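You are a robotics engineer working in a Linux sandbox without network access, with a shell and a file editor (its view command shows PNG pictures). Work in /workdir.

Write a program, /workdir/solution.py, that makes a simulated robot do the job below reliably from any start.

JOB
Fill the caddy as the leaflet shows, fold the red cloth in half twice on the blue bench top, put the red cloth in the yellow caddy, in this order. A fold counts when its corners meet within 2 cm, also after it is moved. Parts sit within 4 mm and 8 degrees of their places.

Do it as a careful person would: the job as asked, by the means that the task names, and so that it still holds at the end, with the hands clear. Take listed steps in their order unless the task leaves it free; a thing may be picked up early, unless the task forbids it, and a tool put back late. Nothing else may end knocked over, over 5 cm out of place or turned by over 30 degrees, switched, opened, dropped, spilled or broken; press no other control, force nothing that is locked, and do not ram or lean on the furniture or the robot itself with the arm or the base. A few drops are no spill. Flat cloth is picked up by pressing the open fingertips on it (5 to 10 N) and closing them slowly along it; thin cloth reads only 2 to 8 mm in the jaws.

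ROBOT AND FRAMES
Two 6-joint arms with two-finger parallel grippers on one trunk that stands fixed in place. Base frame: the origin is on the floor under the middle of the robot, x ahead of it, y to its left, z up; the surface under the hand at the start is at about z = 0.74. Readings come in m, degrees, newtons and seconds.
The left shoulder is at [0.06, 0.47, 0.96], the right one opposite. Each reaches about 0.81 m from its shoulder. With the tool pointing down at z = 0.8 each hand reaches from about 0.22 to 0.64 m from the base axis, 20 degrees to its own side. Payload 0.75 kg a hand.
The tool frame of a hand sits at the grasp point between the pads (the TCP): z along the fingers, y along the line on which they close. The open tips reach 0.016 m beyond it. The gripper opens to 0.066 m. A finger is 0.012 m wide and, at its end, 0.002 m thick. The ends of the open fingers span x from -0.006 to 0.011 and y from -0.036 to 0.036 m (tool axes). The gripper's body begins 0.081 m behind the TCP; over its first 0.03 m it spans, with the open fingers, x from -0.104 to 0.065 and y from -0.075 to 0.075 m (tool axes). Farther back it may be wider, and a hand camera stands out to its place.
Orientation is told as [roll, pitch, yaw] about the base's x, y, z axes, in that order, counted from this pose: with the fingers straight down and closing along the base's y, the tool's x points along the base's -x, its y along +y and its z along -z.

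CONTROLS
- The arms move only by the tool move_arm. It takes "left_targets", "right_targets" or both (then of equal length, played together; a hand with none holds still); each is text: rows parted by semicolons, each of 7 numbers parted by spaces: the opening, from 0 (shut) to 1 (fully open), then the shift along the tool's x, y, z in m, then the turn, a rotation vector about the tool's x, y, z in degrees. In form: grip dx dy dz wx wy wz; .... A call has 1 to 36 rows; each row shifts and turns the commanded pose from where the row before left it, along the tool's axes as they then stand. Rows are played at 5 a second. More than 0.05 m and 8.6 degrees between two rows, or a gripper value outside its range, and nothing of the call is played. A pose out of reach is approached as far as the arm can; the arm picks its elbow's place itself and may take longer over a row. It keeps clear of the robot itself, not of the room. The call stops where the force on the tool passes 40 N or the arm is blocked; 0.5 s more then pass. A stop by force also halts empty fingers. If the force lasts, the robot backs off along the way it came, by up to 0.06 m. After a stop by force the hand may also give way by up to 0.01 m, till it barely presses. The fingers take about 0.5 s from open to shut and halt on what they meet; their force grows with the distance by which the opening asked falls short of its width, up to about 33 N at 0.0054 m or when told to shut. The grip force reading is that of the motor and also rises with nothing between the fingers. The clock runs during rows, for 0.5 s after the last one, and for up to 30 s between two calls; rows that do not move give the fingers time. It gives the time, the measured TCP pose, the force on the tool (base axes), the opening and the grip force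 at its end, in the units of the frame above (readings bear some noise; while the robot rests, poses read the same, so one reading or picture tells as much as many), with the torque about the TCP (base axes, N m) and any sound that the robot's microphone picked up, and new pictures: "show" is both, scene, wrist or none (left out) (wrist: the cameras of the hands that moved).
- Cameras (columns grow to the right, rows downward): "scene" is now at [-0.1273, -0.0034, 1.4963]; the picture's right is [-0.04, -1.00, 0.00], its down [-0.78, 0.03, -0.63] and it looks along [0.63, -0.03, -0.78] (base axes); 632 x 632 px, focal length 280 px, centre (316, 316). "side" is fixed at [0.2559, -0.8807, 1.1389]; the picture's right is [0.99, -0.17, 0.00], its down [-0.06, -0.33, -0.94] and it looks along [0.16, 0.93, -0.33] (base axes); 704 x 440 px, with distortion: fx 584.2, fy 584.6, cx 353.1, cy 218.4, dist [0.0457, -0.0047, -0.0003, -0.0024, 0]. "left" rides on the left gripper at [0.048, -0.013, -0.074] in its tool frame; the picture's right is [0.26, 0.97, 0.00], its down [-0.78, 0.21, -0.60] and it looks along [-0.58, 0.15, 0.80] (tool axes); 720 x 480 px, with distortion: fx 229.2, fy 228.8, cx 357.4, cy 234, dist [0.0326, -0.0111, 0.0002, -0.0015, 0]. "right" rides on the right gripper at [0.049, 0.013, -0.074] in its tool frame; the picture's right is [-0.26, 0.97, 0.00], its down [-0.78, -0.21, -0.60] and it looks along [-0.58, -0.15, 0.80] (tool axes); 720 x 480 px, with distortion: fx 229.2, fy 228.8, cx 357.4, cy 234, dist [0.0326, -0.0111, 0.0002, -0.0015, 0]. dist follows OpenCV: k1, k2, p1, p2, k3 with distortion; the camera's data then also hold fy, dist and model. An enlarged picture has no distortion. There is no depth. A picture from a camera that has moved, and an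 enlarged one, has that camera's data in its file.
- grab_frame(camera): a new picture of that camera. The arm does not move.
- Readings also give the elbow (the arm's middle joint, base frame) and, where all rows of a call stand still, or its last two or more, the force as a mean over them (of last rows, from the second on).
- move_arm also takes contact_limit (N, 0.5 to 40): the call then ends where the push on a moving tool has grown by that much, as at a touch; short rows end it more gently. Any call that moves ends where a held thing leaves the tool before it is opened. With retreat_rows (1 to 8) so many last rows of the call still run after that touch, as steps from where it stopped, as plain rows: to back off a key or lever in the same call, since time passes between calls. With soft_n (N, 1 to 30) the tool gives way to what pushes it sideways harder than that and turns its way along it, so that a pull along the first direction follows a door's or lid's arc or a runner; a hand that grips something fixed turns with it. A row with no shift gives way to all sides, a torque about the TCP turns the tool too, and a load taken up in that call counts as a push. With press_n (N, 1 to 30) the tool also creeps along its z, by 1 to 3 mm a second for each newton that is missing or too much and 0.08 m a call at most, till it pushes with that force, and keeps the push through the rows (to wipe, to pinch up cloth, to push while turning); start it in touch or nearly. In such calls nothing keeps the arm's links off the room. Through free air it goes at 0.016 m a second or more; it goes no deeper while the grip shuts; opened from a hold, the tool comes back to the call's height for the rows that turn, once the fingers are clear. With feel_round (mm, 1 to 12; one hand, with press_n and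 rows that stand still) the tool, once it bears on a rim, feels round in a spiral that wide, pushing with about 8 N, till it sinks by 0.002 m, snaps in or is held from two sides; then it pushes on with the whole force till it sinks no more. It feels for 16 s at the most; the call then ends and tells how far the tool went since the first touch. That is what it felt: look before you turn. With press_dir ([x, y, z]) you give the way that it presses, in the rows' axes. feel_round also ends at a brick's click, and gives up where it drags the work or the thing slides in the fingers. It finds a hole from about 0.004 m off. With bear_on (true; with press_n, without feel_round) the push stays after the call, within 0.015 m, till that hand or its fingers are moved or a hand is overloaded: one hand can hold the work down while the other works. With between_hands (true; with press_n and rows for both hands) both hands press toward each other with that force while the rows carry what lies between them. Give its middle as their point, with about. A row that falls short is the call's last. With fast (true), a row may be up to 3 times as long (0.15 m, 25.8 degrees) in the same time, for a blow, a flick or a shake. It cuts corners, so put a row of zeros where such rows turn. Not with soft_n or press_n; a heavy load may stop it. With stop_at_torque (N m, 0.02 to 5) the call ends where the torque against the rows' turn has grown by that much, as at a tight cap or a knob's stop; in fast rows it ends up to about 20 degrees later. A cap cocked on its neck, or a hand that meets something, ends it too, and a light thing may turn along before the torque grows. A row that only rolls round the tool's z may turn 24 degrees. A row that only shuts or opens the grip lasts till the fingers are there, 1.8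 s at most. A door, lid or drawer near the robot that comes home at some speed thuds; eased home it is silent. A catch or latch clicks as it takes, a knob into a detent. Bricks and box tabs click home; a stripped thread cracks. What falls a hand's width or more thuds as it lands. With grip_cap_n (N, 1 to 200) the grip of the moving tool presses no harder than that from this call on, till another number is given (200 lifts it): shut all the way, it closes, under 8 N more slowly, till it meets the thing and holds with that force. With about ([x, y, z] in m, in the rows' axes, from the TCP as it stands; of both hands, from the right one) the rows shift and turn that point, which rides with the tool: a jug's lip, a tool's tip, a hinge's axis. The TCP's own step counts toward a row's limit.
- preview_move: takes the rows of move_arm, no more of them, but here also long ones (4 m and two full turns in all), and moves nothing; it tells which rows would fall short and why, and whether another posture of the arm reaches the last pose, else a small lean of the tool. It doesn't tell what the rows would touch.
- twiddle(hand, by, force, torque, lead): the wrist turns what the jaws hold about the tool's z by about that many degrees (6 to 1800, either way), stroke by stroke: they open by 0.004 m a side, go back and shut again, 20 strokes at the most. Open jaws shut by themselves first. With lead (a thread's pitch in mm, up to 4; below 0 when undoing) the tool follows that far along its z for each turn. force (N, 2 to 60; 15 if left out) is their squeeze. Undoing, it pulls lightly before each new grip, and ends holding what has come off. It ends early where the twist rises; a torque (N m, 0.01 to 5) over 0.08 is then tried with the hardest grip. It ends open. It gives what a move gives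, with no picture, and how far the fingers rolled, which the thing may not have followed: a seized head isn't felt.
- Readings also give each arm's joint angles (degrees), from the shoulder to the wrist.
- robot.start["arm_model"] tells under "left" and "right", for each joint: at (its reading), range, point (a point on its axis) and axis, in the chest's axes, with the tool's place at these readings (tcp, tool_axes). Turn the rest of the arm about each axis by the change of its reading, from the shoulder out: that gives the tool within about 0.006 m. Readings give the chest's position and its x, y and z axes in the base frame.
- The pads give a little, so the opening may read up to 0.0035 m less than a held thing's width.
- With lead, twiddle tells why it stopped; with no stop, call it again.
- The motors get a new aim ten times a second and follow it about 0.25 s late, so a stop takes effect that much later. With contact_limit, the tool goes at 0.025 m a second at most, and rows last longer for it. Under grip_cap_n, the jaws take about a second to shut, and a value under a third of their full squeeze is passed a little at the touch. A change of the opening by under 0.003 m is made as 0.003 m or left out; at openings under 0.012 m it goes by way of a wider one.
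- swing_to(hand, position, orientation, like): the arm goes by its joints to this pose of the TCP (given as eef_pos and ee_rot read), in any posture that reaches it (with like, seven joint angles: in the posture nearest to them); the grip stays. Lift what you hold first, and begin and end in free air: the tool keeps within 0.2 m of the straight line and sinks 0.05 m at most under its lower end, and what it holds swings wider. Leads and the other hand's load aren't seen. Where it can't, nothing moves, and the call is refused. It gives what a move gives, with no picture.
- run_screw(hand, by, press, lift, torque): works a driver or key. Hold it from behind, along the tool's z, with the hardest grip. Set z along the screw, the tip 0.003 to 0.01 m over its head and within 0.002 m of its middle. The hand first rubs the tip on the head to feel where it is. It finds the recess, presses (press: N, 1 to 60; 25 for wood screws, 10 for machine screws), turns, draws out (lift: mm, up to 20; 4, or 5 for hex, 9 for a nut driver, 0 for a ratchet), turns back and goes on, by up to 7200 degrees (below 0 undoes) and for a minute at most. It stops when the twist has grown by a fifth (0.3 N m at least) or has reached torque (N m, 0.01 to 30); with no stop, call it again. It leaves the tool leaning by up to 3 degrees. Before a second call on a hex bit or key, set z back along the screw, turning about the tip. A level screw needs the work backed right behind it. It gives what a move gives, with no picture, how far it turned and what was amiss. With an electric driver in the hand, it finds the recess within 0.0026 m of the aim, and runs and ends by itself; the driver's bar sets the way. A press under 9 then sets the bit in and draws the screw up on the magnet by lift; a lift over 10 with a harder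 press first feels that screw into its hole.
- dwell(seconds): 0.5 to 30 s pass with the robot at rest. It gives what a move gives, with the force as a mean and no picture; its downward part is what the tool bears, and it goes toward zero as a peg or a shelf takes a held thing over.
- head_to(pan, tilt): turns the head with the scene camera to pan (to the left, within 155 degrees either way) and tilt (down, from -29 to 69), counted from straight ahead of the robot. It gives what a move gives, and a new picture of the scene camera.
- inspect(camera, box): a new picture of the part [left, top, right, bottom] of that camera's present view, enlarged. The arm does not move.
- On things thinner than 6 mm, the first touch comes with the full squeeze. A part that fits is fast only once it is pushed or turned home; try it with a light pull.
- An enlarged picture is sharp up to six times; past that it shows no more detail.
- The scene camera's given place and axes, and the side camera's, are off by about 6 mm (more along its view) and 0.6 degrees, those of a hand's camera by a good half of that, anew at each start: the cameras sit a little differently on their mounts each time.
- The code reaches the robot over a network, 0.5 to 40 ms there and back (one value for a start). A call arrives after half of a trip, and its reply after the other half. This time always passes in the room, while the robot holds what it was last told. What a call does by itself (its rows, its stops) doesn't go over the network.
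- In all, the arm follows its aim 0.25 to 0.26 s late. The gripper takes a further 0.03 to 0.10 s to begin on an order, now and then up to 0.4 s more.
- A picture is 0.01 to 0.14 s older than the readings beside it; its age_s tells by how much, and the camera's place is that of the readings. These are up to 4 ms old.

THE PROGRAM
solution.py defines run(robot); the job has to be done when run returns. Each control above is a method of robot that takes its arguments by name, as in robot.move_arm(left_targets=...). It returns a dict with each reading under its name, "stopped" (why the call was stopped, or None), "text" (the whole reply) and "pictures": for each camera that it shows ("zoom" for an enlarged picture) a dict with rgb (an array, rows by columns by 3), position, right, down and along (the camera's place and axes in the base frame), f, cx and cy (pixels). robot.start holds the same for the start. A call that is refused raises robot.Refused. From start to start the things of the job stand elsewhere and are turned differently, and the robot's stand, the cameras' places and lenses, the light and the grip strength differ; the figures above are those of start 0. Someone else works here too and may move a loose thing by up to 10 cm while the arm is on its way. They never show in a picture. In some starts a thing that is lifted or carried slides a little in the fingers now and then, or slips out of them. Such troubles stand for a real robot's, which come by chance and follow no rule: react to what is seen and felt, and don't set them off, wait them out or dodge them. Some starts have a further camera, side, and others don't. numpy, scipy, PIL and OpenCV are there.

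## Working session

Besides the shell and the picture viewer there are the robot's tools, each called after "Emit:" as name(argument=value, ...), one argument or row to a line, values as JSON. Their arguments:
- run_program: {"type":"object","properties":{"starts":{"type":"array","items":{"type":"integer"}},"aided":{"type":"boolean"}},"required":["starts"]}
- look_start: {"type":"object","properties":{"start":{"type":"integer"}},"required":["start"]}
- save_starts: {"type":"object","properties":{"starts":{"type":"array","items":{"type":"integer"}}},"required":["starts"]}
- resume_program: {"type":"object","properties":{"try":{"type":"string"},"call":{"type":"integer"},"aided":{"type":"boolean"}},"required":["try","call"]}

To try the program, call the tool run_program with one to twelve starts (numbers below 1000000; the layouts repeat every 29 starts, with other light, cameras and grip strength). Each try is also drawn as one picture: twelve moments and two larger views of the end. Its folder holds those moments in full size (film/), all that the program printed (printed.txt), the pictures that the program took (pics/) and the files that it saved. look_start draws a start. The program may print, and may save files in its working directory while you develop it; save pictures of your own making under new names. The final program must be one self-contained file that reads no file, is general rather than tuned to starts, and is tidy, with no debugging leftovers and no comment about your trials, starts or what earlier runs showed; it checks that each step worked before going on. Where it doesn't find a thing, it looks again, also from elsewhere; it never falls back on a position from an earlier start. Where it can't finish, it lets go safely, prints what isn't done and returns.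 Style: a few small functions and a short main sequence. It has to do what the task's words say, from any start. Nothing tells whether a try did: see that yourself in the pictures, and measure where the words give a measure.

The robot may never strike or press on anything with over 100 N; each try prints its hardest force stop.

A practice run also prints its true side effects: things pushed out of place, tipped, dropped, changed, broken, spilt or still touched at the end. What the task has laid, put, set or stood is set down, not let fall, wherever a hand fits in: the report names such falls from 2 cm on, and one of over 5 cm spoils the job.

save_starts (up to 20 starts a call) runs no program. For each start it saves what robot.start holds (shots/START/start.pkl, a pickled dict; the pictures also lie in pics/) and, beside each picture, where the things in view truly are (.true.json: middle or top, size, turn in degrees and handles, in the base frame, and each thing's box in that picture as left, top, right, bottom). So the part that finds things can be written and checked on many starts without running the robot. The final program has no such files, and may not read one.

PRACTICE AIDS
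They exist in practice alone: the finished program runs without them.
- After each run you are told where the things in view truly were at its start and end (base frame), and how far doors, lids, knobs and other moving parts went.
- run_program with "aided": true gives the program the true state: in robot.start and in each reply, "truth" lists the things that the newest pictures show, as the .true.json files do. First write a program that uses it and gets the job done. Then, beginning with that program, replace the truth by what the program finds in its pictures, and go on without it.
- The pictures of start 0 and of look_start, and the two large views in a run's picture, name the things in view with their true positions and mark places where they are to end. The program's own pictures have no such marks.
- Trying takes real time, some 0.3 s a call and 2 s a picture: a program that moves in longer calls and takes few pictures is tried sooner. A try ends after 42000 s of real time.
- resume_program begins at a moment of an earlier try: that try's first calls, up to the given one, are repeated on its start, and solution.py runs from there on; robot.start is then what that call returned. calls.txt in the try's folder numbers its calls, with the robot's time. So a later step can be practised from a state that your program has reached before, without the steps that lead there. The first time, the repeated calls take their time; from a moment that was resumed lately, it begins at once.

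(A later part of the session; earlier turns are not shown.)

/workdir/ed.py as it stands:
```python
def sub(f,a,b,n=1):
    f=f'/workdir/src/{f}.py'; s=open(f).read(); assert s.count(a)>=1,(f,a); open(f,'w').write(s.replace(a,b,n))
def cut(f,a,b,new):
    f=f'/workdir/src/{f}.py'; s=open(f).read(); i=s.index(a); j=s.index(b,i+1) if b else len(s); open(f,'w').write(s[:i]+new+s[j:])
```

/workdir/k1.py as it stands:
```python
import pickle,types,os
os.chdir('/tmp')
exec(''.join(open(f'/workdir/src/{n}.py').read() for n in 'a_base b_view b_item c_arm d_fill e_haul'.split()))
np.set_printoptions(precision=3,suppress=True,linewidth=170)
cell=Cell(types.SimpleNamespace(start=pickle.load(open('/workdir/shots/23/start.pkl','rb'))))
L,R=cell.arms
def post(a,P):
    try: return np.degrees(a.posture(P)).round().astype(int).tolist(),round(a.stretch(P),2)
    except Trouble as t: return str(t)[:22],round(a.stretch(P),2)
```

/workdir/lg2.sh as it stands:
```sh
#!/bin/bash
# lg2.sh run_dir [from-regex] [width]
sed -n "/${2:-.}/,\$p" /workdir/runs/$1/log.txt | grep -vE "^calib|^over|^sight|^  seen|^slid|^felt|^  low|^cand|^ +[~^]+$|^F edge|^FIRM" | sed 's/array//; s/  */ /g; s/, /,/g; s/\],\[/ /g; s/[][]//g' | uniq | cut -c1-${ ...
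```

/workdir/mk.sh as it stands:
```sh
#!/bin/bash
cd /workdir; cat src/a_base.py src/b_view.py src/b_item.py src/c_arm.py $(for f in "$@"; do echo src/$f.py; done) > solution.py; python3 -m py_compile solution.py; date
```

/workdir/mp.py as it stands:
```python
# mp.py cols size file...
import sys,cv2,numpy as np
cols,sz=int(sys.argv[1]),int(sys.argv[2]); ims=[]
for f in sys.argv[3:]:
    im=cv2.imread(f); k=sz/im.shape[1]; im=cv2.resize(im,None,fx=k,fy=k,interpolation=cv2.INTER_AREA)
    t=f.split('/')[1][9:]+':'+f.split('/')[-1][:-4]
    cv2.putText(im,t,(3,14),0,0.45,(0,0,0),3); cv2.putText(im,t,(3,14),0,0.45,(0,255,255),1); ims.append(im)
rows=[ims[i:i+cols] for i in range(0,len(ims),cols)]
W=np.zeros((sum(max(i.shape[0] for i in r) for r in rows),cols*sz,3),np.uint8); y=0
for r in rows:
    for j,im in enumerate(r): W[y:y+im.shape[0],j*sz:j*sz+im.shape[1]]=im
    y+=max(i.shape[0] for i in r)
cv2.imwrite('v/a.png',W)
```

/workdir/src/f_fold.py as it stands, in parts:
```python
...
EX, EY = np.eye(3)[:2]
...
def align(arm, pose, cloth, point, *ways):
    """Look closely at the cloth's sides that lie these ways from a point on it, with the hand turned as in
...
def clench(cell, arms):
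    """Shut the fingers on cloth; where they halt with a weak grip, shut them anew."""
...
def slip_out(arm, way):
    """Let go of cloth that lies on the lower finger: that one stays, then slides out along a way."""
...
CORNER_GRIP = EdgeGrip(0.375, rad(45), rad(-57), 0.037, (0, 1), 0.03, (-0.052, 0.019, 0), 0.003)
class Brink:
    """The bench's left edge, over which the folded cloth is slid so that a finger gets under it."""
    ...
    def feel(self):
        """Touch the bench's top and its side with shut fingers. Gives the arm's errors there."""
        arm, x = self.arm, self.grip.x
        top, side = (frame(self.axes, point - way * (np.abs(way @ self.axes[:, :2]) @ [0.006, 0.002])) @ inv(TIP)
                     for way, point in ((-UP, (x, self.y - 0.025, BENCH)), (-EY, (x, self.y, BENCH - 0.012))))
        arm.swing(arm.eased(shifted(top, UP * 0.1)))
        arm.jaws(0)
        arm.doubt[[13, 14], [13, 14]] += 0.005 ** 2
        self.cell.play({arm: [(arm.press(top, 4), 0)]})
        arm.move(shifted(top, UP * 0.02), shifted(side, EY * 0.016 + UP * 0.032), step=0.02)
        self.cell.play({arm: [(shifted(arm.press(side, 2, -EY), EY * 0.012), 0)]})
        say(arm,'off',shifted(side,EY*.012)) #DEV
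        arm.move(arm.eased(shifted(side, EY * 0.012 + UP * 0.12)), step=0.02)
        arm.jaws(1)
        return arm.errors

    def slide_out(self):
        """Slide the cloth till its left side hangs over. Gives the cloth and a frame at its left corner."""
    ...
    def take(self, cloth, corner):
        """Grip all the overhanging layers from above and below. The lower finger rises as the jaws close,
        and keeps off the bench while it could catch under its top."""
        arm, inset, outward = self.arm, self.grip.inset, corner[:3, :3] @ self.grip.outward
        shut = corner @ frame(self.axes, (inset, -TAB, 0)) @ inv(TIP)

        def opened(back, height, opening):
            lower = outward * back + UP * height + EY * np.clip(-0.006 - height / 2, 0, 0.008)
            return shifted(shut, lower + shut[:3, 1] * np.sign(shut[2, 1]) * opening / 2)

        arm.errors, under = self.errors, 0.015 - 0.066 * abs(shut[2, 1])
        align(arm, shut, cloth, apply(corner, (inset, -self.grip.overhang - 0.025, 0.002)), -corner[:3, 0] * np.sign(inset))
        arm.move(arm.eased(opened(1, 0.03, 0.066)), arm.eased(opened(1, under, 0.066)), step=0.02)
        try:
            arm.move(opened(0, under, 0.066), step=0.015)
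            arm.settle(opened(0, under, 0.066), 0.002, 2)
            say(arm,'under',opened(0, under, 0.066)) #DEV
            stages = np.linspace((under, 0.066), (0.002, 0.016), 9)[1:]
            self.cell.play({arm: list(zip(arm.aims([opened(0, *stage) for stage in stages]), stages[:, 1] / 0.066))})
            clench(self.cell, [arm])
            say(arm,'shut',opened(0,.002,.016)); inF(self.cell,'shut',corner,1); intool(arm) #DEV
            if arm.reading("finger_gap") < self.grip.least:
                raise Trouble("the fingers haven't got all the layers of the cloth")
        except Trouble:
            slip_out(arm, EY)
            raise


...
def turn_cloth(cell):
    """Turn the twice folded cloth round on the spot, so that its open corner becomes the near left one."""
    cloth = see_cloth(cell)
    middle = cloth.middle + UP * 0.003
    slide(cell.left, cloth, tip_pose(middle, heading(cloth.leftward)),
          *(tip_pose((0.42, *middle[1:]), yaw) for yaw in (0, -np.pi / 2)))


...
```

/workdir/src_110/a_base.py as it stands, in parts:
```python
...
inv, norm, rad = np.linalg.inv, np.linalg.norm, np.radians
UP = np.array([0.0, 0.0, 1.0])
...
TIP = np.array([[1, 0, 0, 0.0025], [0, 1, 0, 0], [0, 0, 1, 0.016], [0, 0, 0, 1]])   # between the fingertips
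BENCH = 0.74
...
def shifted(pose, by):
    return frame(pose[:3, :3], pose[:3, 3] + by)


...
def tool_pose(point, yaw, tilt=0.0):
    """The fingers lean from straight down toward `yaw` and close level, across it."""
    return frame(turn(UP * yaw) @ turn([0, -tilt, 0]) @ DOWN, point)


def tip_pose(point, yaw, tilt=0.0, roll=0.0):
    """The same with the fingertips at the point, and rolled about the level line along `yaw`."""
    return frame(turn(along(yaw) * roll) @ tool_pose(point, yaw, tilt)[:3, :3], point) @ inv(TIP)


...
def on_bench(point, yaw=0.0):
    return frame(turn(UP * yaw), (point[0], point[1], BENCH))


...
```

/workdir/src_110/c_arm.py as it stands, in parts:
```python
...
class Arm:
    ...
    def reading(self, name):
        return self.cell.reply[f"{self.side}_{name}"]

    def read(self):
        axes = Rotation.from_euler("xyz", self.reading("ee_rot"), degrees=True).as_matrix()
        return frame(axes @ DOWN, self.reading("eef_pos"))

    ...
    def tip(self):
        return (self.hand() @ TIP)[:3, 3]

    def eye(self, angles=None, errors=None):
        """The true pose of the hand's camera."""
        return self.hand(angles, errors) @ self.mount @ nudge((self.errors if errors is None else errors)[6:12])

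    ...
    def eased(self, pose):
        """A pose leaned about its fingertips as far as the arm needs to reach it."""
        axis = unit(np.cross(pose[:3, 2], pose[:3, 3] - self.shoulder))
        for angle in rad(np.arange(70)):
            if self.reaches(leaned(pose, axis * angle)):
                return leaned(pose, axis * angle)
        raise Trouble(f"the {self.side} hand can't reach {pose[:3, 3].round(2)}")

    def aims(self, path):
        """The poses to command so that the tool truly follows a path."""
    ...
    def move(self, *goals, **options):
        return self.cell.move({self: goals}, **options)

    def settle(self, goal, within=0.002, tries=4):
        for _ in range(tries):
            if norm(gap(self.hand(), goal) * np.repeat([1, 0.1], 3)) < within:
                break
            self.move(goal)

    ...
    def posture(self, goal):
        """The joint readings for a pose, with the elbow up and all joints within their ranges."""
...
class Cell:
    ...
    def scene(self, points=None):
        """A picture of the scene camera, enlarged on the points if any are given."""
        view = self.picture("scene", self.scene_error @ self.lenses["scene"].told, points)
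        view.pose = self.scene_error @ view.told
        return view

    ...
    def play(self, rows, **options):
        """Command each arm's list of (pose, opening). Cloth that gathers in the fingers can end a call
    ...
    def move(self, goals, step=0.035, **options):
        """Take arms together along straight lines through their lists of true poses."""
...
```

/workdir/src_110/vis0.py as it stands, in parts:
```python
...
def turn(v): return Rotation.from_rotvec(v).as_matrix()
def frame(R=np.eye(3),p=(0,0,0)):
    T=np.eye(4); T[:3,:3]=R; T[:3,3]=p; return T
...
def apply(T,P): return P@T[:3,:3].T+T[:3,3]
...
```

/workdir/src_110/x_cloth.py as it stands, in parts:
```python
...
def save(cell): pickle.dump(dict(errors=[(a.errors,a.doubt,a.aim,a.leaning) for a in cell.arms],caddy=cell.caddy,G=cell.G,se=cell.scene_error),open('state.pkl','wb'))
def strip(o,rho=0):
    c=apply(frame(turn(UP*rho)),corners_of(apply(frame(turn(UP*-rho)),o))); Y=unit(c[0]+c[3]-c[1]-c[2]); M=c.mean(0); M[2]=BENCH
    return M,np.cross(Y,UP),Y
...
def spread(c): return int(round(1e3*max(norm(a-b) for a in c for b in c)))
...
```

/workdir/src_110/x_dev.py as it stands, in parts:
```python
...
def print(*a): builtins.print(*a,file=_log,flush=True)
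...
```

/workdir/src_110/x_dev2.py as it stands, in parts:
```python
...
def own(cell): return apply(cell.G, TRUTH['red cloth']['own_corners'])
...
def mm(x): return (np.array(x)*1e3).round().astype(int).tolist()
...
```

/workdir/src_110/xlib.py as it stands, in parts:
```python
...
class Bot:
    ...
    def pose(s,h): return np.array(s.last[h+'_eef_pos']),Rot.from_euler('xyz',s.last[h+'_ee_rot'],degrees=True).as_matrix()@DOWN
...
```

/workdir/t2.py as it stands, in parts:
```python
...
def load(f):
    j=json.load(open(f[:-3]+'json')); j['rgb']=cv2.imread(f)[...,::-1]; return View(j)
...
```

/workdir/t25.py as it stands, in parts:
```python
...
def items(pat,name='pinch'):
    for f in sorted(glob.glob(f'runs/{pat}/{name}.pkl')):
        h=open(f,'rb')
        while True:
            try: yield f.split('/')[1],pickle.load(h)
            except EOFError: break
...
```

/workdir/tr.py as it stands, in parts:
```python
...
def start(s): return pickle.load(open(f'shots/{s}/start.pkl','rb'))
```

```bash
cd /workdir && for d in runs/111_*; do echo == ${d#runs/111_start}; grep -E "^G |^STOP|^Stopped" $d/log.txt | grep -v "left the tool" | sed 's/, /,/g' | cut -c1-170; done; python3 st.py 111; ./lg2.sh 111_start43 'SAVE fold1' 170 | head -20
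```

```text
== 12
G A [0,-1,-1] 0 [[7,26,-10],[4,14,-5]] [4,14,-5] [4,14,-4] [9,12,20] tool [18,-20] push 0 S 20 20 g48
STOP 222.3 stopped in row 10 (left hand): the force on the tool passed its limit at 40 N (the readings are from after the stop); the commanded pose is now the measured on
STOP 224.3 stopped in row 2 (left hand): the arm was blocked; the commanded pose is now the measured one
Stopped,because stopped in row 10 (left hand): the force on the tool passed its limit at 40 N (the readings are from after the stop); the commanded pose is now the measur
== 14
G A [7,0,-1] 1 [[0,29,-8],[2,19,-8]] [2,19,-8] [0,15,-1] [6,16,22] tool [22,-29] push 0 S 16 11 g43
STOP 231.0 stopped in row 7 (left hand): the force on the tool passed its limit at 40 N (the readings are from after the stop); the commanded pose is now the measured one
Stopped,because stopped in row 7 (left hand): the force on the tool passed its limit at 40 N (the readings are from after the stop); the commanded pose is now the measure
== 15
G B [-2,-1,2] 3 [[10,32,-10],[8,22,-8]] [8,22,-8] [8,24,0] [12,19,21] tool [6,-22] push 1 S 19 13 g40
STOP 235.4 stopped in row 7 (left hand): the force on the tool passed its limit at 40 N (the readings are from after the stop); the commanded pose is now the measured one
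Stopped,because stopped in row 7 (left hand): the force on the tool passed its limit at 40 N (the readings are from after the stop); the commanded pose is now the measure
== 16
G A [1,0,2] 0 [[-3,30,-11],[-6,18,-8]] [-6,18,-8] [-7,16,-4] [-2,16,22] tool [23,-28] push 0 S 19 18 g42
STOP 224.8 stopped in row 6 (left hand): the force on the tool passed its limit at 40 N (the readings are from after the stop); the commanded pose is now the measured one
Stopped,because stopped in row 6 (left hand): the force on the tool passed its limit at 40 N (the readings are from after the stop); the commanded pose is now the measure
== 19
G B [-1,2,0] 0 [[0,33,-10],[4,24,-9]] [4,24,-9] [4,26,-4] [9,23,20] tool [10,-24] push 2 S 17 12 g39
STOP 221.6 stopped in row 6 (left hand): the force on the tool passed its limit at 40 N (the readings are from after the stop); the commanded pose is now the measured one
Stopped,because stopped in row 6 (left hand): the force on the tool passed its limit at 40 N (the readings are from after the stop); the commanded pose is now the measure
== 21
G A [4,-2,0] 3 [[-1,29,-11],[1,18,-8]] [1,18,-8] [1,19,0] [5,15,24] tool [18,-30] push 2 S 17 16 g38
STOP 244.7 stopped in row 11 (left hand): the force on the tool passed its limit at 40 N (the readings are from after the stop); the commanded pose is now the measured on
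Stopped,because stopped in row 11 (left hand): the force on the tool passed its limit at 40 N (the readings are from after the stop); the commanded pose is now the measur
== 22
G A [7,0,2] 3 [[4,26,-10],[11,19,-9]] [11,19,-9] [11,20,2] [16,16,25] tool [13,-25] push 1 S 19 11 g40
STOP 235.1 stopped in row 7 (left hand): the force on the tool passed its limit at 45 N (the readings are from after the stop); the commanded pose is now the measured one
Stopped,because stopped in row 7 (left hand): the force on the tool passed its limit at 45 N (the readings are from after the stop); the commanded pose is now the measure
== 23
G B [-2,1,1] 0 [[9,20,-12],[8,10,-9]] [8,10,-9] [9,13,0] [13,9,22] tool [13,-15] push 1 S 15 12 g43
STOP 242.1 stopped in row 6 (left hand): the force on the tool passed its limit at 40 N (the readings are from after the stop); the commanded pose is now the measured one
Stopped,because stopped in row 6 (left hand): the force on the tool passed its limit at 40 N (the readings are from after the stop); the commanded pose is now the measure
== 28
G A [6,2,-2] 0 [[1,33,-13],[1,21,-9]] [1,21,-9] [-7,20,-8] [-3,24,19] tool [25,-36] push -3 S 21 20 g44
STOP 230.7 stopped in row 6 (left hand): the force on the tool passed its limit at 41 N (the readings are from after the stop); the commanded pose is now the measured one
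Stopped,because stopped in row 6 (left hand): the force on the tool passed its limit at 41 N (the readings are from after the stop); the commanded pose is now the measure
== 43
STOP 99.5 stopped in row 1 (left hand): the force on the tool passed its limit at 48 N (the readings are from after the stop); the commanded pose is now the measured one
STOP 100.5 stopped in row 1 (left hand): the force on the tool passed its limit at 51 N (the readings are from after the stop); the commanded pose is now the measured one
STOP 114.5 stopped in row 1 (left hand): the force on the tool passed its limit at 56 N (the readings are from after the stop); the commanded pose is now the measured one
STOP 135.5 stopped in row 1 (left hand): the force on the tool passed its limit at 45 N (the readings are from after the stop); the commanded pose is now the measured one
Stopped,because the step 'Brink' doesn't work. Not done: fold the cloth,put the cloth in the caddy,check it all.
== 44
G A [6,2,0] 0 [[4,32,-9],[6,21,-5]] [6,21,-5] [6,21,-3] [10,23,7] tool [15,-20] push 5 S 19 29 g37
STOP 235.3 stopped in row 6 (left hand): the force on the tool passed its limit at 40 N (the readings are from after the stop); the commanded pose is now the measured one
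Stopped,because stopped in row 6 (left hand): the force on the tool passed its limit at 40 N (the readings are from after the stop); the commanded pose is now the measure
== 6
G A [-1,-1,-2] 2 [[-5,30,-12],[-2,21,-10]] [-2,21,-10] [-3,19,-2] [2,18,22] tool [15,-31] push -1 S 14 12 g41
STOP 237.0 stopped in row 9 (left hand): the force on the tool passed its limit at 40 N (the readings are from after the stop); the commanded pose is now the measured one
Stopped,because stopped in row 9 (left hand): the force on the tool passed its limit at 40 N (the readings are from after the stop); the commanded pose is now the measure
111:6 f11:-11,-1 -5,-2 -9,1 | t10:-10,-2 -5,-4 -8,-1
111:12 f18:-14,4 2,1 -7,4 | t19:-14,3 3,-4 -7,2
111:14 f14:-10,-2 -6,-3 -13,2 | t13:-10,-1 -6,-3 -13,1
111:15 f12:-12,1 -5,-5 -10,-1 | t13:-11,1 -4,-5 -10,-0
111:16 f15:-14,2 -2,-3 -11,0 | t15:-14,3 -1,-4 -11,0
111:19 f11:-10,-5 -5,-2 -11,0 | t13:-10,-4 -6,-3 -12,-1
111:21 f12:-12,-4 -3,-7 -9,-3 | t13:-12,-3 -3,-6 -9,-2
111:22 f11:-9,-7 -6,-4 -8,0 | t12:-10,-6 -7,-4 -8,1
111:23 f11:-11,0 -3,5 -7,2 | t11:-11,1 -4,5 -8,1
111:28 f15:-14,-1 -3,-7 -12,-4 | t16:-14,1 -3,-7 -13,-3
111:43
111:44 f17:-13,-2 3,-0 -5,1 | t18:-13,-2 4,-5 -5,-1
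SAVE fold1 83.5
C see 84.5 464,394,1 rel 11,-382,0 8,-393,0 2,-13,2 S 393 pairs 13 11 0.759 0.54 
brink 0.6259
STOP 99.5 stopped in row 1 (left hand): the force on the tool passed its limit at 48 N (the readings are from after the stop); the commanded pose is now the measured one
stopped in row 1 (left hand): the force on the tool passed its limit at 48 N (the readings are from after the stop); the commanded pose is now the measured one; trying ag
STOP 100.5 stopped in row 1 (left hand): the force on the tool passed its limit at 51 N (the readings are from after the stop); the commanded pose is now the measured one
C see 104.3 464,394,1 rel 11,-382,0 8,-393,0 2,-13,2 S 393 pairs 13 11 0.759 0.54 
brink 0.6259
STOP 114.5 stopped in row 1 (left hand): the force on the tool passed its limit at 56 N (the readings are from after the stop); the commanded pose is now the measured one
stopped in row 1 (left hand): the force on the tool passed its limit at 56 N (the readings are from after the stop); the commanded pose is now the measured one; trying ag
C see 125.3 464,394,1 rel 11,-382,0 8,-393,0 2,-13,2 S 393 pairs 13 11 0.759 0.54 
brink 0.6259
STOP 135.5 stopped in row 1 (left hand): the force on the tool passed its limit at 45 N (the readings are from after the stop); the commanded pose is now the measured one
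stopped in row 1 (left hand): the force on the tool passed its limit at 45 N (the readings are from after the stop); the commanded pose is now the measured one; trying ag
Traceback (most recent call last):
 File "solution.py",line 1847,in run
 step(cell)
 File "solution.py",line 1809,in fold
 persist(cell,second_fold,persist(cell,Brink,END_GRIP),till=lambda: halved(cell,size / (2,1),1))
 File "solution.py",line 1783,in persist
```

```bash
cd /workdir && grep -A14 "SAVE fold1" runs/111_start43/log.txt | cut -c1-330; awk '$2>84 && $2<105' runs/111_start43/calls.txt | cut -c1-100; grep -h STOP runs/111_start{14,15,6}/log.txt | cut -c150-400; grep -A14 "SAVE fold1" runs/111_start14/log.txt | grep -E "felt|off"; sed -n 1,20p src/x_dev.py
```

```text
SAVE fold1 83.5
C see 84.5 [464, 394, 1] rel [[11, -382, 0], [8, -393, 0], [2, -13, 2]] S 393 pairs 13 11 0.759 0.54 
  seen [[6, 5], [4, 4], [1, 4], [0, 3]] box-own [-140, -10] [-147, -10] size [144, 379] 1
brink 0.6259
felt [-0. -1.] [-2, 2, -5] [0.4, -0.7, 6.4]
felt [-0. -1.] [1, 2, 0] [-4.5, -4.9, 7.1]
STOP 99.5 stopped in row 1 (left hand): the force on the tool passed its limit at 48 N (the readings are from after the stop); the commanded pose is now the measured one
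stopped in row 1 (left hand): the force on the tool passed its limit at 48 N (the readings are from after the stop); the commanded pose is now the measured one; trying again
STOP 100.5 stopped in row 1 (left hand): the force on the tool passed its limit at 51 N (the readings are from after the stop); the commanded pose is now the measured one
C see 104.3 [464, 394, 1] rel [[11, -382, 0], [8, -393, 0], [2, -13, 2]] S 393 pairs 13 11 0.759 0.54 
  seen [[6, 5], [4, 4], [1, 4], [2, 2]] box-own [-140, -10] [-147, -10] size [144, 379] 1
brink 0.6259
felt [-0. -1.] [1, 1, 0] [-2.8, -3.2, 16.2]
STOP 114.5 stopped in row 1 (left hand): the force on the tool passed its limit at 56 N (the readings are from after the stop); the commanded pose is now the measured one
stopped in row 1 (left hand): the force on the tool passed its limit at 56 N (the readings are from after the stop); the commanded pose is now the measured one; trying again
73 84.5 s head_to
74 84.5 s inspect
75 84.6 s grab_frame
76 84.6 s inspect
77 86.2 s swing_to
78 87.2 s move_arm
79 88.3 s move_arm
80 89.6 s move_arm
81 90.9 s move_arm
82 91.7 s move_arm
83 92.4 s move_arm
84 93.1 s move_arm
85 94.4 s move_arm
86 95.8 s move_arm
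87 96.5 s move_arm
88 97.8 s move_arm
89 98.5 s move_arm
90 99.5 s move_arm
91 100.5 s move_arm
92 101.4 s move_arm
93 103.3 s swing_to
94 104.3 s head_to
95 104.3 s inspect
96 104.4 s grab_frame
97 104.4 s inspect

 now the measured one
 now the measured one

 now the measured one
felt [-0. -1.] [1, 2, -3] [-5.9, -5.3, 14.0]
felt [-0. -1.] [3, 6, 1] [0.2, 1.2, 3.5]
felt [-1. -0.] [-3, -1, -5] [1.4, 10.0, -11.1]
off l t 95.0 [0.39  0.642 0.741] [-2.1 -4.7  0.3 -0.2  0.6  0.2] F [-3.1, -5.6, -1.6] gap 0.0 19.9
felt [-0. -1.] [-1, 0, -2] [0.8, 0.2, 9.9]
import pickle
np.set_printoptions(precision=3,suppress=True,linewidth=170)
TRUTH={}
import builtins
_log=open('log.txt','w')
def print(*a): builtins.print(*a,file=_log,flush=True)
_call=Cell.call
def _note(r):
    for t in r.get('truth') or []: TRUTH[t['name']+('T' if 'top' in t else '')]=t
def _spy(self,control,**a):
    r=_call(self,control,**a); _note(r)
    if r.get('stopped'): print('STOP',r['time_s'],r['stopped'])
    extra=[l for l in r['text'].split('\n') if not l.startswith(('left_','right_','time_s','chest','head pan','truth','left joints','right joints','stopped','stops so')) and l.strip()]
    if extra and control in ('move_arm','swing_to'): print('TEXT',r.get('time_s'),' | '.join(extra)[:260])
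    return r
Cell.call=_spy
U=np.repeat([1e3,57.3],3)
LAYS=np.array([[0.455, -0.2, 0.384, 0.258], [0.51, -0.227, 0.398, 0.266], [0.509, -0.284, 0.399, 0.239], [0.534, -0.249, 0.385, 0.236], [0.44, -0.045, 0.404, 0.432], [0.511, -0.257, 0.401, 0.272], [0.56, -0.494, 0.455, 0.02], [0.455, -0.35, 0.384, 0.06], [0.557, -0.21, 0.459, 0.298], [0.496, -0.358, 0.41, 0.104], [0.455, -0.2, 0.41, 0.204], [0.471, -0.299, 0.384, 0.208], [0.474, -0.45, 0.415, 0.072], [0.505, -0.15, 0.447, 0.284], [0.455, -0.3, 0.387, 0.146], [0.487, -0.394, 0.405, 0.165], [0.507, -0.344, 0.383, 0.118], [0.455, -0.2, 0.415, 0.232], [0.51, -0.259, 0.407, 0.264], [0.481, -0.324, 0.418, 0.088], [0.539, -0.256, 0.397, 0.171], [0.447, -0.406, 0.377, 0.079], [0.526, -0.317, 0.388, 0.114], [0.48, -0.354, 0.385, 0.134], [0.483, -0.216, 0.386, 0.219], [0.455, -0.2, 0.403, 0.221], [0.473, -0.22, 0.414, 0.266], [0.488, -0.237, 0.413, 0.227], [0.565, -0.34, 0.419, 0.154]])
def layout():
    return int(np.argmin(norm(LAYS-[*TRUTH['yellow caddy']['centre'][:2],*TRUTH['red cloth']['centre'][:2]],axis=1)))
```

```bash
cd /workdir && ls runs/111_start14/ runs/111_start14/film; python3 mp.py 2 700 runs/111_start14/film/11*.png runs/111_start43/film/08*.png; python3 -c "
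from PIL import Image
im=Image.open('/workdir/runs/111_start14/film.png'); print(im.size); im.crop((0,im.height//2,im.width,im.height)).save('/workdir/v/b.png')"
```

```text
runs/111_start14/:
calls.txt
fill.pkl
film
film.png
fold.pkl
fold1.pkl
log.txt
pics
pinch.pkl
printed.txt
solution.py

runs/111_start14/film:
00_0s.png
01_24s.png
02_36s.png
03_66s.png
04_78s.png
05_94s.png
06_106s.png
07_131s.png
08_151s.png
09_170s.png
10_195s.png
11_235s.png
(1280, 1000)
```

View /workdir/v/b.png

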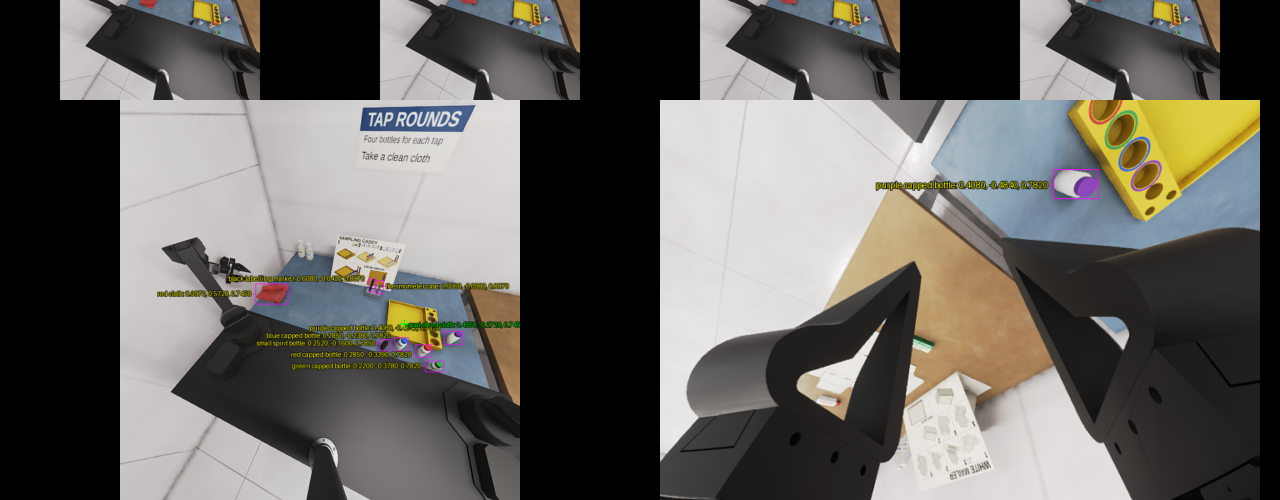

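```bash
cd /workdir && f=$(ls runs/111_start14/pics/*scene.png | tail -1); echo $f; cat ${f%.png}.json | tr -d ' \n'; python3 -c "
from PIL import Image
im=Image.open('$f').crop((0,150,400,632)).resize((800,964)); im.save('/workdir/v/b.png')"
```

```text
runs/111_start14/pics/212_scene.png
{"position":[-0.1312,0.0275,1.4975],"right":[0.3412,-0.94,0.0],"down":[-0.721,-0.2617,-0.6416],"along":[0.6031,0.2189,-0.7671],"f":237.7,"cx":316.0,"cy":316.0,"age_s":0.041}
```

View /workdir/v/b.png

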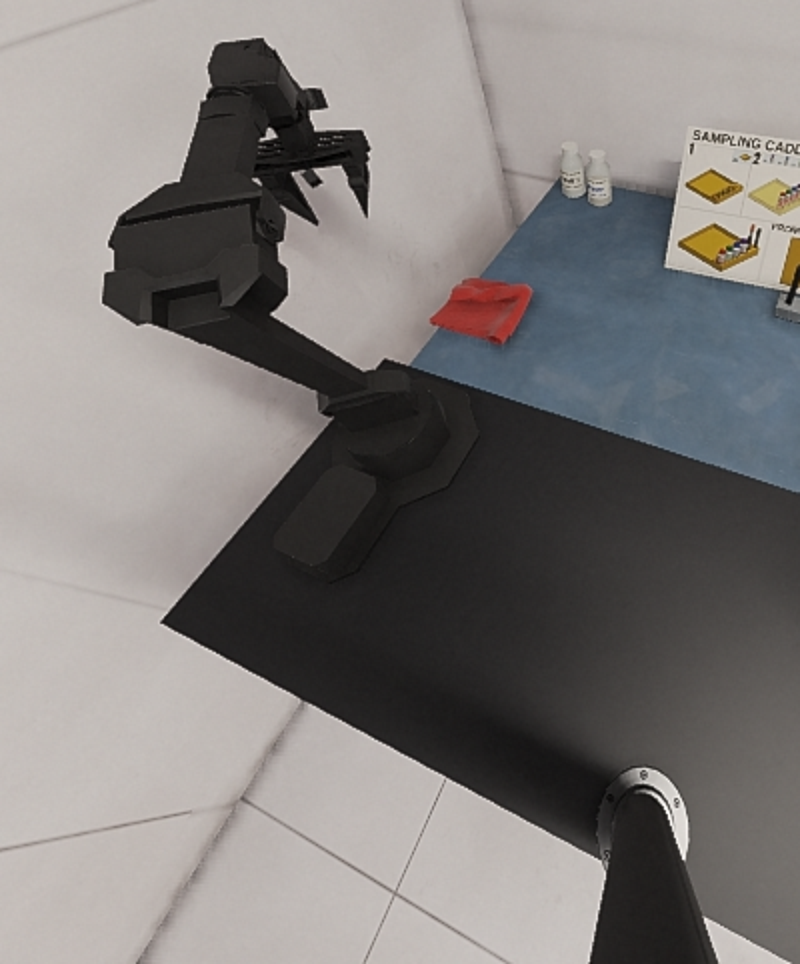

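```bash
cd /workdir && python3 - <<'E'
import numpy as np
p=np.array([-0.1312,0.0275,1.4975]);R=np.array([[0.3412,-0.94,0.0],[-0.721,-0.2617,-0.6416],[0.6031,0.2189,-0.7671]]).T
for u,v in ((150,502.5),(67.5,632),(121,549)):
    d=R@[(u-316)/237.7,(v-316)/237.7,1]; print(p-d*p[2]/d[2])
for u,v in ((232,150),(256,255)):
    d=R@[(u-316)/237.7,(v-316)/237.7,1]; 
    for x in (.91,.93,.96): print(x,p+d*(x-p[0])/d[0])
E
cat > t60.py <<'E'
exec(open('/workdir/k1.py').read())
def parts(P):
    q=L.posture(P); pose=np.eye(4); pv=[]
    for pivot,axis,spin in zip(L.pivots,L.axes,turn(L.axes*(q-L.zero)[:,None])):
        pv.append(apply(pose,pivot)); pose=pose@frame(spin,pivot-spin@pivot)
    body=apply(P,[(a,b,c) for a in (-.104,.065) for b in (-.075,.075) for c in (-.081,-.111)])
    return 'elbow',pv[2],'wrist',pv[4],'body y',body[:,1].max().round(3),'cam',(P@L.mount)[:3,3],np.degrees(q).round()
by=.63
for nm,P in dict(shut=tip_pose((.375,by+.013,BENCH),rad(45),0,rad(-57)),
   out=tip_pose((.375,by+.013+.045,BENCH+.03),rad(45),0,rad(-57)),
   out2=tip_pose((.375,by+.013+.055,BENCH+.12),rad(45),0,rad(-57)),
   appr=tip_pose((.375-.052+.013,by+.013+.027-.013,BENCH),rad(45),0,rad(-57)),
   end=tip_pose((.39,by+.01+.041-.026,BENCH),0,0,rad(-38)),park=tool_pose((0.27, 0.62, 1.08), rad(35))).items(): print(nm,*parts(P))
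E
python3 t60.py
```

```text
[-0.3679693   0.81724033  0.        ]
[-0.78943818  0.8166257   0.        ]
[-0.54263433  0.81433908  0.        ]
0.91 [0.91       0.80239477 1.16062085]
0.93 [0.93       0.81727942 1.15414987]
0.96 [0.96       0.83960639 1.1444434 ]
0.91 [0.91       0.8037004  0.60395601]
0.93 [0.93       0.81861013 0.58679228]
0.96 [0.96       0.84097472 0.56104668]
shut elbow [0.192 0.681 1.137] wrist [0.249 0.773 0.858] body y 0.823 cam [0.294 0.659 0.8  ] [-58.  43. 116.  65.  64. -67.]
out elbow [0.176 0.684 1.146] wrist [0.249 0.818 0.888] body y 0.868 cam [0.294 0.704 0.83 ] [-61.  41. 108.  59.  70. -59.]
out2 elbow [0.152 0.644 1.194] wrist [0.249 0.828 0.978] body y 0.878 cam [0.294 0.714 0.92 ] [-62.  29. 107.  55.  77. -47.]
appr elbow [0.166 0.694 1.139] wrist [0.21  0.787 0.858] body y 0.837 cam [0.255 0.673 0.8  ] [-65.  43. 117.  60.  66. -69.]
end elbow [0.244 0.646 1.129] wrist [0.393 0.788 0.91 ] body y 0.792 cam [0.344 0.7   0.819] [-44.  45.  92.  28.  74. -59.]
park elbow [0.026 0.446 1.263] wrist [0.27 0.62 1.28] body y 0.741 cam [0.237 0.582 1.154] [-36. -19. 106.   0.  93.  -1.]
```

```bash
cd /workdir && cat > t61.py <<'E'
import numpy as np,cv2,json,glob,sys
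out=[]
for d in sys.argv[1:]:
    for f in sorted(glob.glob(f'runs/{d}/pics/*scene.json'))[::-1]:
        j=json.load(open(f))
        if j['right'][0]>.3: break
    im=cv2.imread(f[:-4]+'png'); p=np.array(j['position']); R=np.array([j['right'],j['down'],j['along']])
    ys=np.arange(1.1,.5,-.002); xs=np.arange(-.35,-.75,-.002)
    P=np.stack([*np.meshgrid(xs,ys,indexing='ij'),np.zeros((len(xs),len(ys)))],-1); c=(P-p)@R.T
    uv=(c[...,:2]/c[...,2:]*j['f']+316).astype(np.float32); o=cv2.remap(im,uv[...,0],uv[...,1],1)
    g=np.array([np.median(c[c>0]) if (c>0).any() else 0 for c in o.mean(2).T]); k=g-cv2.medianBlur(g.astype(np.uint8)[None],31)[0]
    print(d,ys[20+np.argmin(k[20:-20])].round(3),[l.strip() for l in open(f'runs/{d}/log.txt') if l.startswith('brink')][:1]); out.append(o)
cv2.imwrite('v/a.png',np.hstack(out))
E
python3 t61.py 111_start6 111_start12 111_start21 111_start14 110_start20 110_start0 110_start8
```

```text
111_start6 0.734 ['brink 0.5338']
111_start12 0.732 ['brink 0.5344']
111_start21 0.77 ['brink 0.5761']
111_start14 0.818 ['brink 0.6236']
110_start20 0.874 ['brink 0.6827']
110_start0 0.926 ['brink 0.7336']
110_start8 0.57 ['brink 0.7774']
```

```bash
cd /workdir && python3 - <<'E'
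import glob,re,numpy as np
o=[[],[]]
for f in sorted(glob.glob('runs/1[01][0-9]_*/log.txt')):
    k=-1;cur=None
    for l in open(f):
        if l.startswith('brink'): cur=[]
        if l.startswith('SAVE fold1'): k=0
        if l.startswith('SAVE fold '): k=1
        if cur is not None and l.startswith('felt [-1'): cur.append(eval(re.findall(r'\[.*?\]',l)[1])[1])
        if cur and l.startswith('off '): o[k].append(tuple(cur)); cur=None
for x in o: print(sorted(x,key=sum))
E
grep -n "def find_brink" -A12 src/b_view.py
```

```text
[(-5, 0), (-4, 0), (-1,), (-1,), (-1,), (-1,), (0,), (0,), (0,), (0,), (0,), (0,), (0,), (0,), (0,), (0,), (0,), (1,), (1,), (1,), (1,), (1,), (2,), (2,), (2,), (2,), (2,), (2,), (3, 0), (3, 0), (3, 0), (6, 0), (7, 0)]
[(-8, 0), (-8, 0), (-8, 0), (-7, 0), (-4, 0), (-4, 0), (-3, 0), (-3, 0), (-3, 0), (-3, 0), (-3, 0), (-3, 0), (-2,), (-2,), (-2,), (-1,), (-1,), (-1,), (0,), (0,), (0,), (0,), (0,), (1,), (1,), (1,), (1,), (2,), (2,), (3, 0), (3, 0), (4, 0), (4, 0), (4, 0), (5, 0), (5, 0)]
255:def find_brink(view, xs, ys):
256-    """Which of the ys is the bench's left edge, where its blue gives way to the pale wall beyond."""
257-    rgb = sample(view.rgb, view.pixel(np.stack(np.broadcast_arrays(xs[:, None], ys, BENCH), -1)))
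258-    inner, outer = rgb[:, :-8] + 1, rgb[:, 8:] + 1
259-    steps = np.log(outer[..., 0] / inner[..., 0])
260-    fading = np.log(inner[..., 2] / outer[..., 2]) + steps
261-    steps = np.where((inner[..., 2] > 1.2 * inner[..., 0]) & (inner[..., 2] > 70) & (fading > 0.1), steps, 0)
262-    score = np.convolve(np.nan_to_num(steps).clip(0).mean(0), np.ones(5) / 5, "same")
263-    if score.max() < 0.03:
264-        raise Trouble("the bench's edge isn't in view")
265-    return ys[4 + score.argmax()]
```

```bash
cd /workdir && export PYTHONPATH=/workdir && python3 - <<'E'
from ed import *
sub('f_fold','''arm.move(shifted(top, UP * 0.02), shifted(side, EY * 0.016 + UP * 0.032), step=0.02)''','''arm.move(shifted(top, UP * 0.02), shifted(side, EY * 0.021 + UP * 0.032), shifted(side, EY * 0.021), step=0.02)''')
sub('f_fold','''            slip_out(arm, EY)
            raise''','''            arm.grip = 1
            arm.move(opened(0, under, 0.066), *(arm.eased(opened(1, height, 0.066)) for height in (under, 0.03)), step=0.015)
            raise''')
sub('x_dev',"print('STOP',r['time_s'],r['stopped'])","print('STOP',r['time_s'],r['stopped'][:90],[(r[s+'_eef_pos'],r[s+'_force']) for s in ('left','right') if s+' hand' in r['stopped']])")
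E
cat > src/j4.py <<'E'
# corner grip trials
def fill(cell): pass
def put_away(cell):
    rng=np.random.default_rng(int(abs(cell.robot.start['pictures']['scene']['position'][0])*1e6))
    turn_cloth(cell); b=Brink(cell,CORNER_GRIP); arm=cell.left; k0=int(rng.integers(2))
    for rep in range(10):
        if rep==5: b.grip=b.grip._replace(overhang=.043)
        cloth,corner=b.slide_out(); kind='AB'[(rep+k0)%2]
        E=on_bench((corner[0,3],b.y)); row=[]
        def note(pic=True):
            if pic: cell.scene(apply(corner,[[-.05,.05,-.04],[.1,-.1,0],[-.05,-.1,.06],[.1,.05,0]]))
            return apply(inv(E),own(cell))
        c0=note(False)
        inset,outward=rng.uniform(.02,.04),corner[:3,:3]@b.grip.outward; tipy=rng.uniform(.008,.019)
        shut=corner@frame(b.axes,(inset,b.y+tipy-corner[1,3],0))@inv(TIP); room=max(0,.015-tipy)
        def opened(back,height,opening):
            off=np.clip(-0.006-height/2,0,.008) if kind=='A' else room*np.clip((-.02-height)/.008,0,1)
            return shifted(shut,outward*back+UP*height+EY*off+shut[:3,1]*np.sign(shut[2,1])*opening/2)
        arm.errors,under=b.errors,.015-.066*abs(shut[2,1])
        align(arm,shut,cloth,apply(corner,(.03,-b.grip.overhang-.025,.002)),-corner[:3,0])
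        arm.move(arm.eased(opened(1,.03,.066)),arm.eased(opened(1,under,.066)),step=.02)
        try:
            arm.move(opened(0,under,.066),step=.015); arm.settle(opened(0,under,.066),.002,2)
            stages=np.linspace((under,.066),(.002,.016),9)[1:]
            cell.play({arm:list(zip(arm.aims([opened(0,*s) for s in stages]),stages[:,1]/.066))})
            clench(cell,[arm]); c=note(); g=arm.reading('finger_gap'); tip=apply(inv(E),arm.tip())
            print('G',kind,mm([corner[1,3]-b.y,inset,tipy]),mm(tip),mm(c0[[1,2,3,0]]),mm(c[[1,2,3,0]]),[spread(c0),spread(c)],round(g*1e4),mm(b.y))
        except Trouble as t: print('G',kind,'caught',mm([corner[1,3]-b.y,inset,tipy]))
        arm.grip=1; arm.move(opened(0,under,.066),*(arm.eased(opened(1,h,.066)) for h in (under,.03)),step=.015)
    raise KeyError('END')
E
./mk.sh d_fill e_haul f_fold x_dev x_dev2 g_main j4
```

```text
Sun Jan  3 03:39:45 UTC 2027
```

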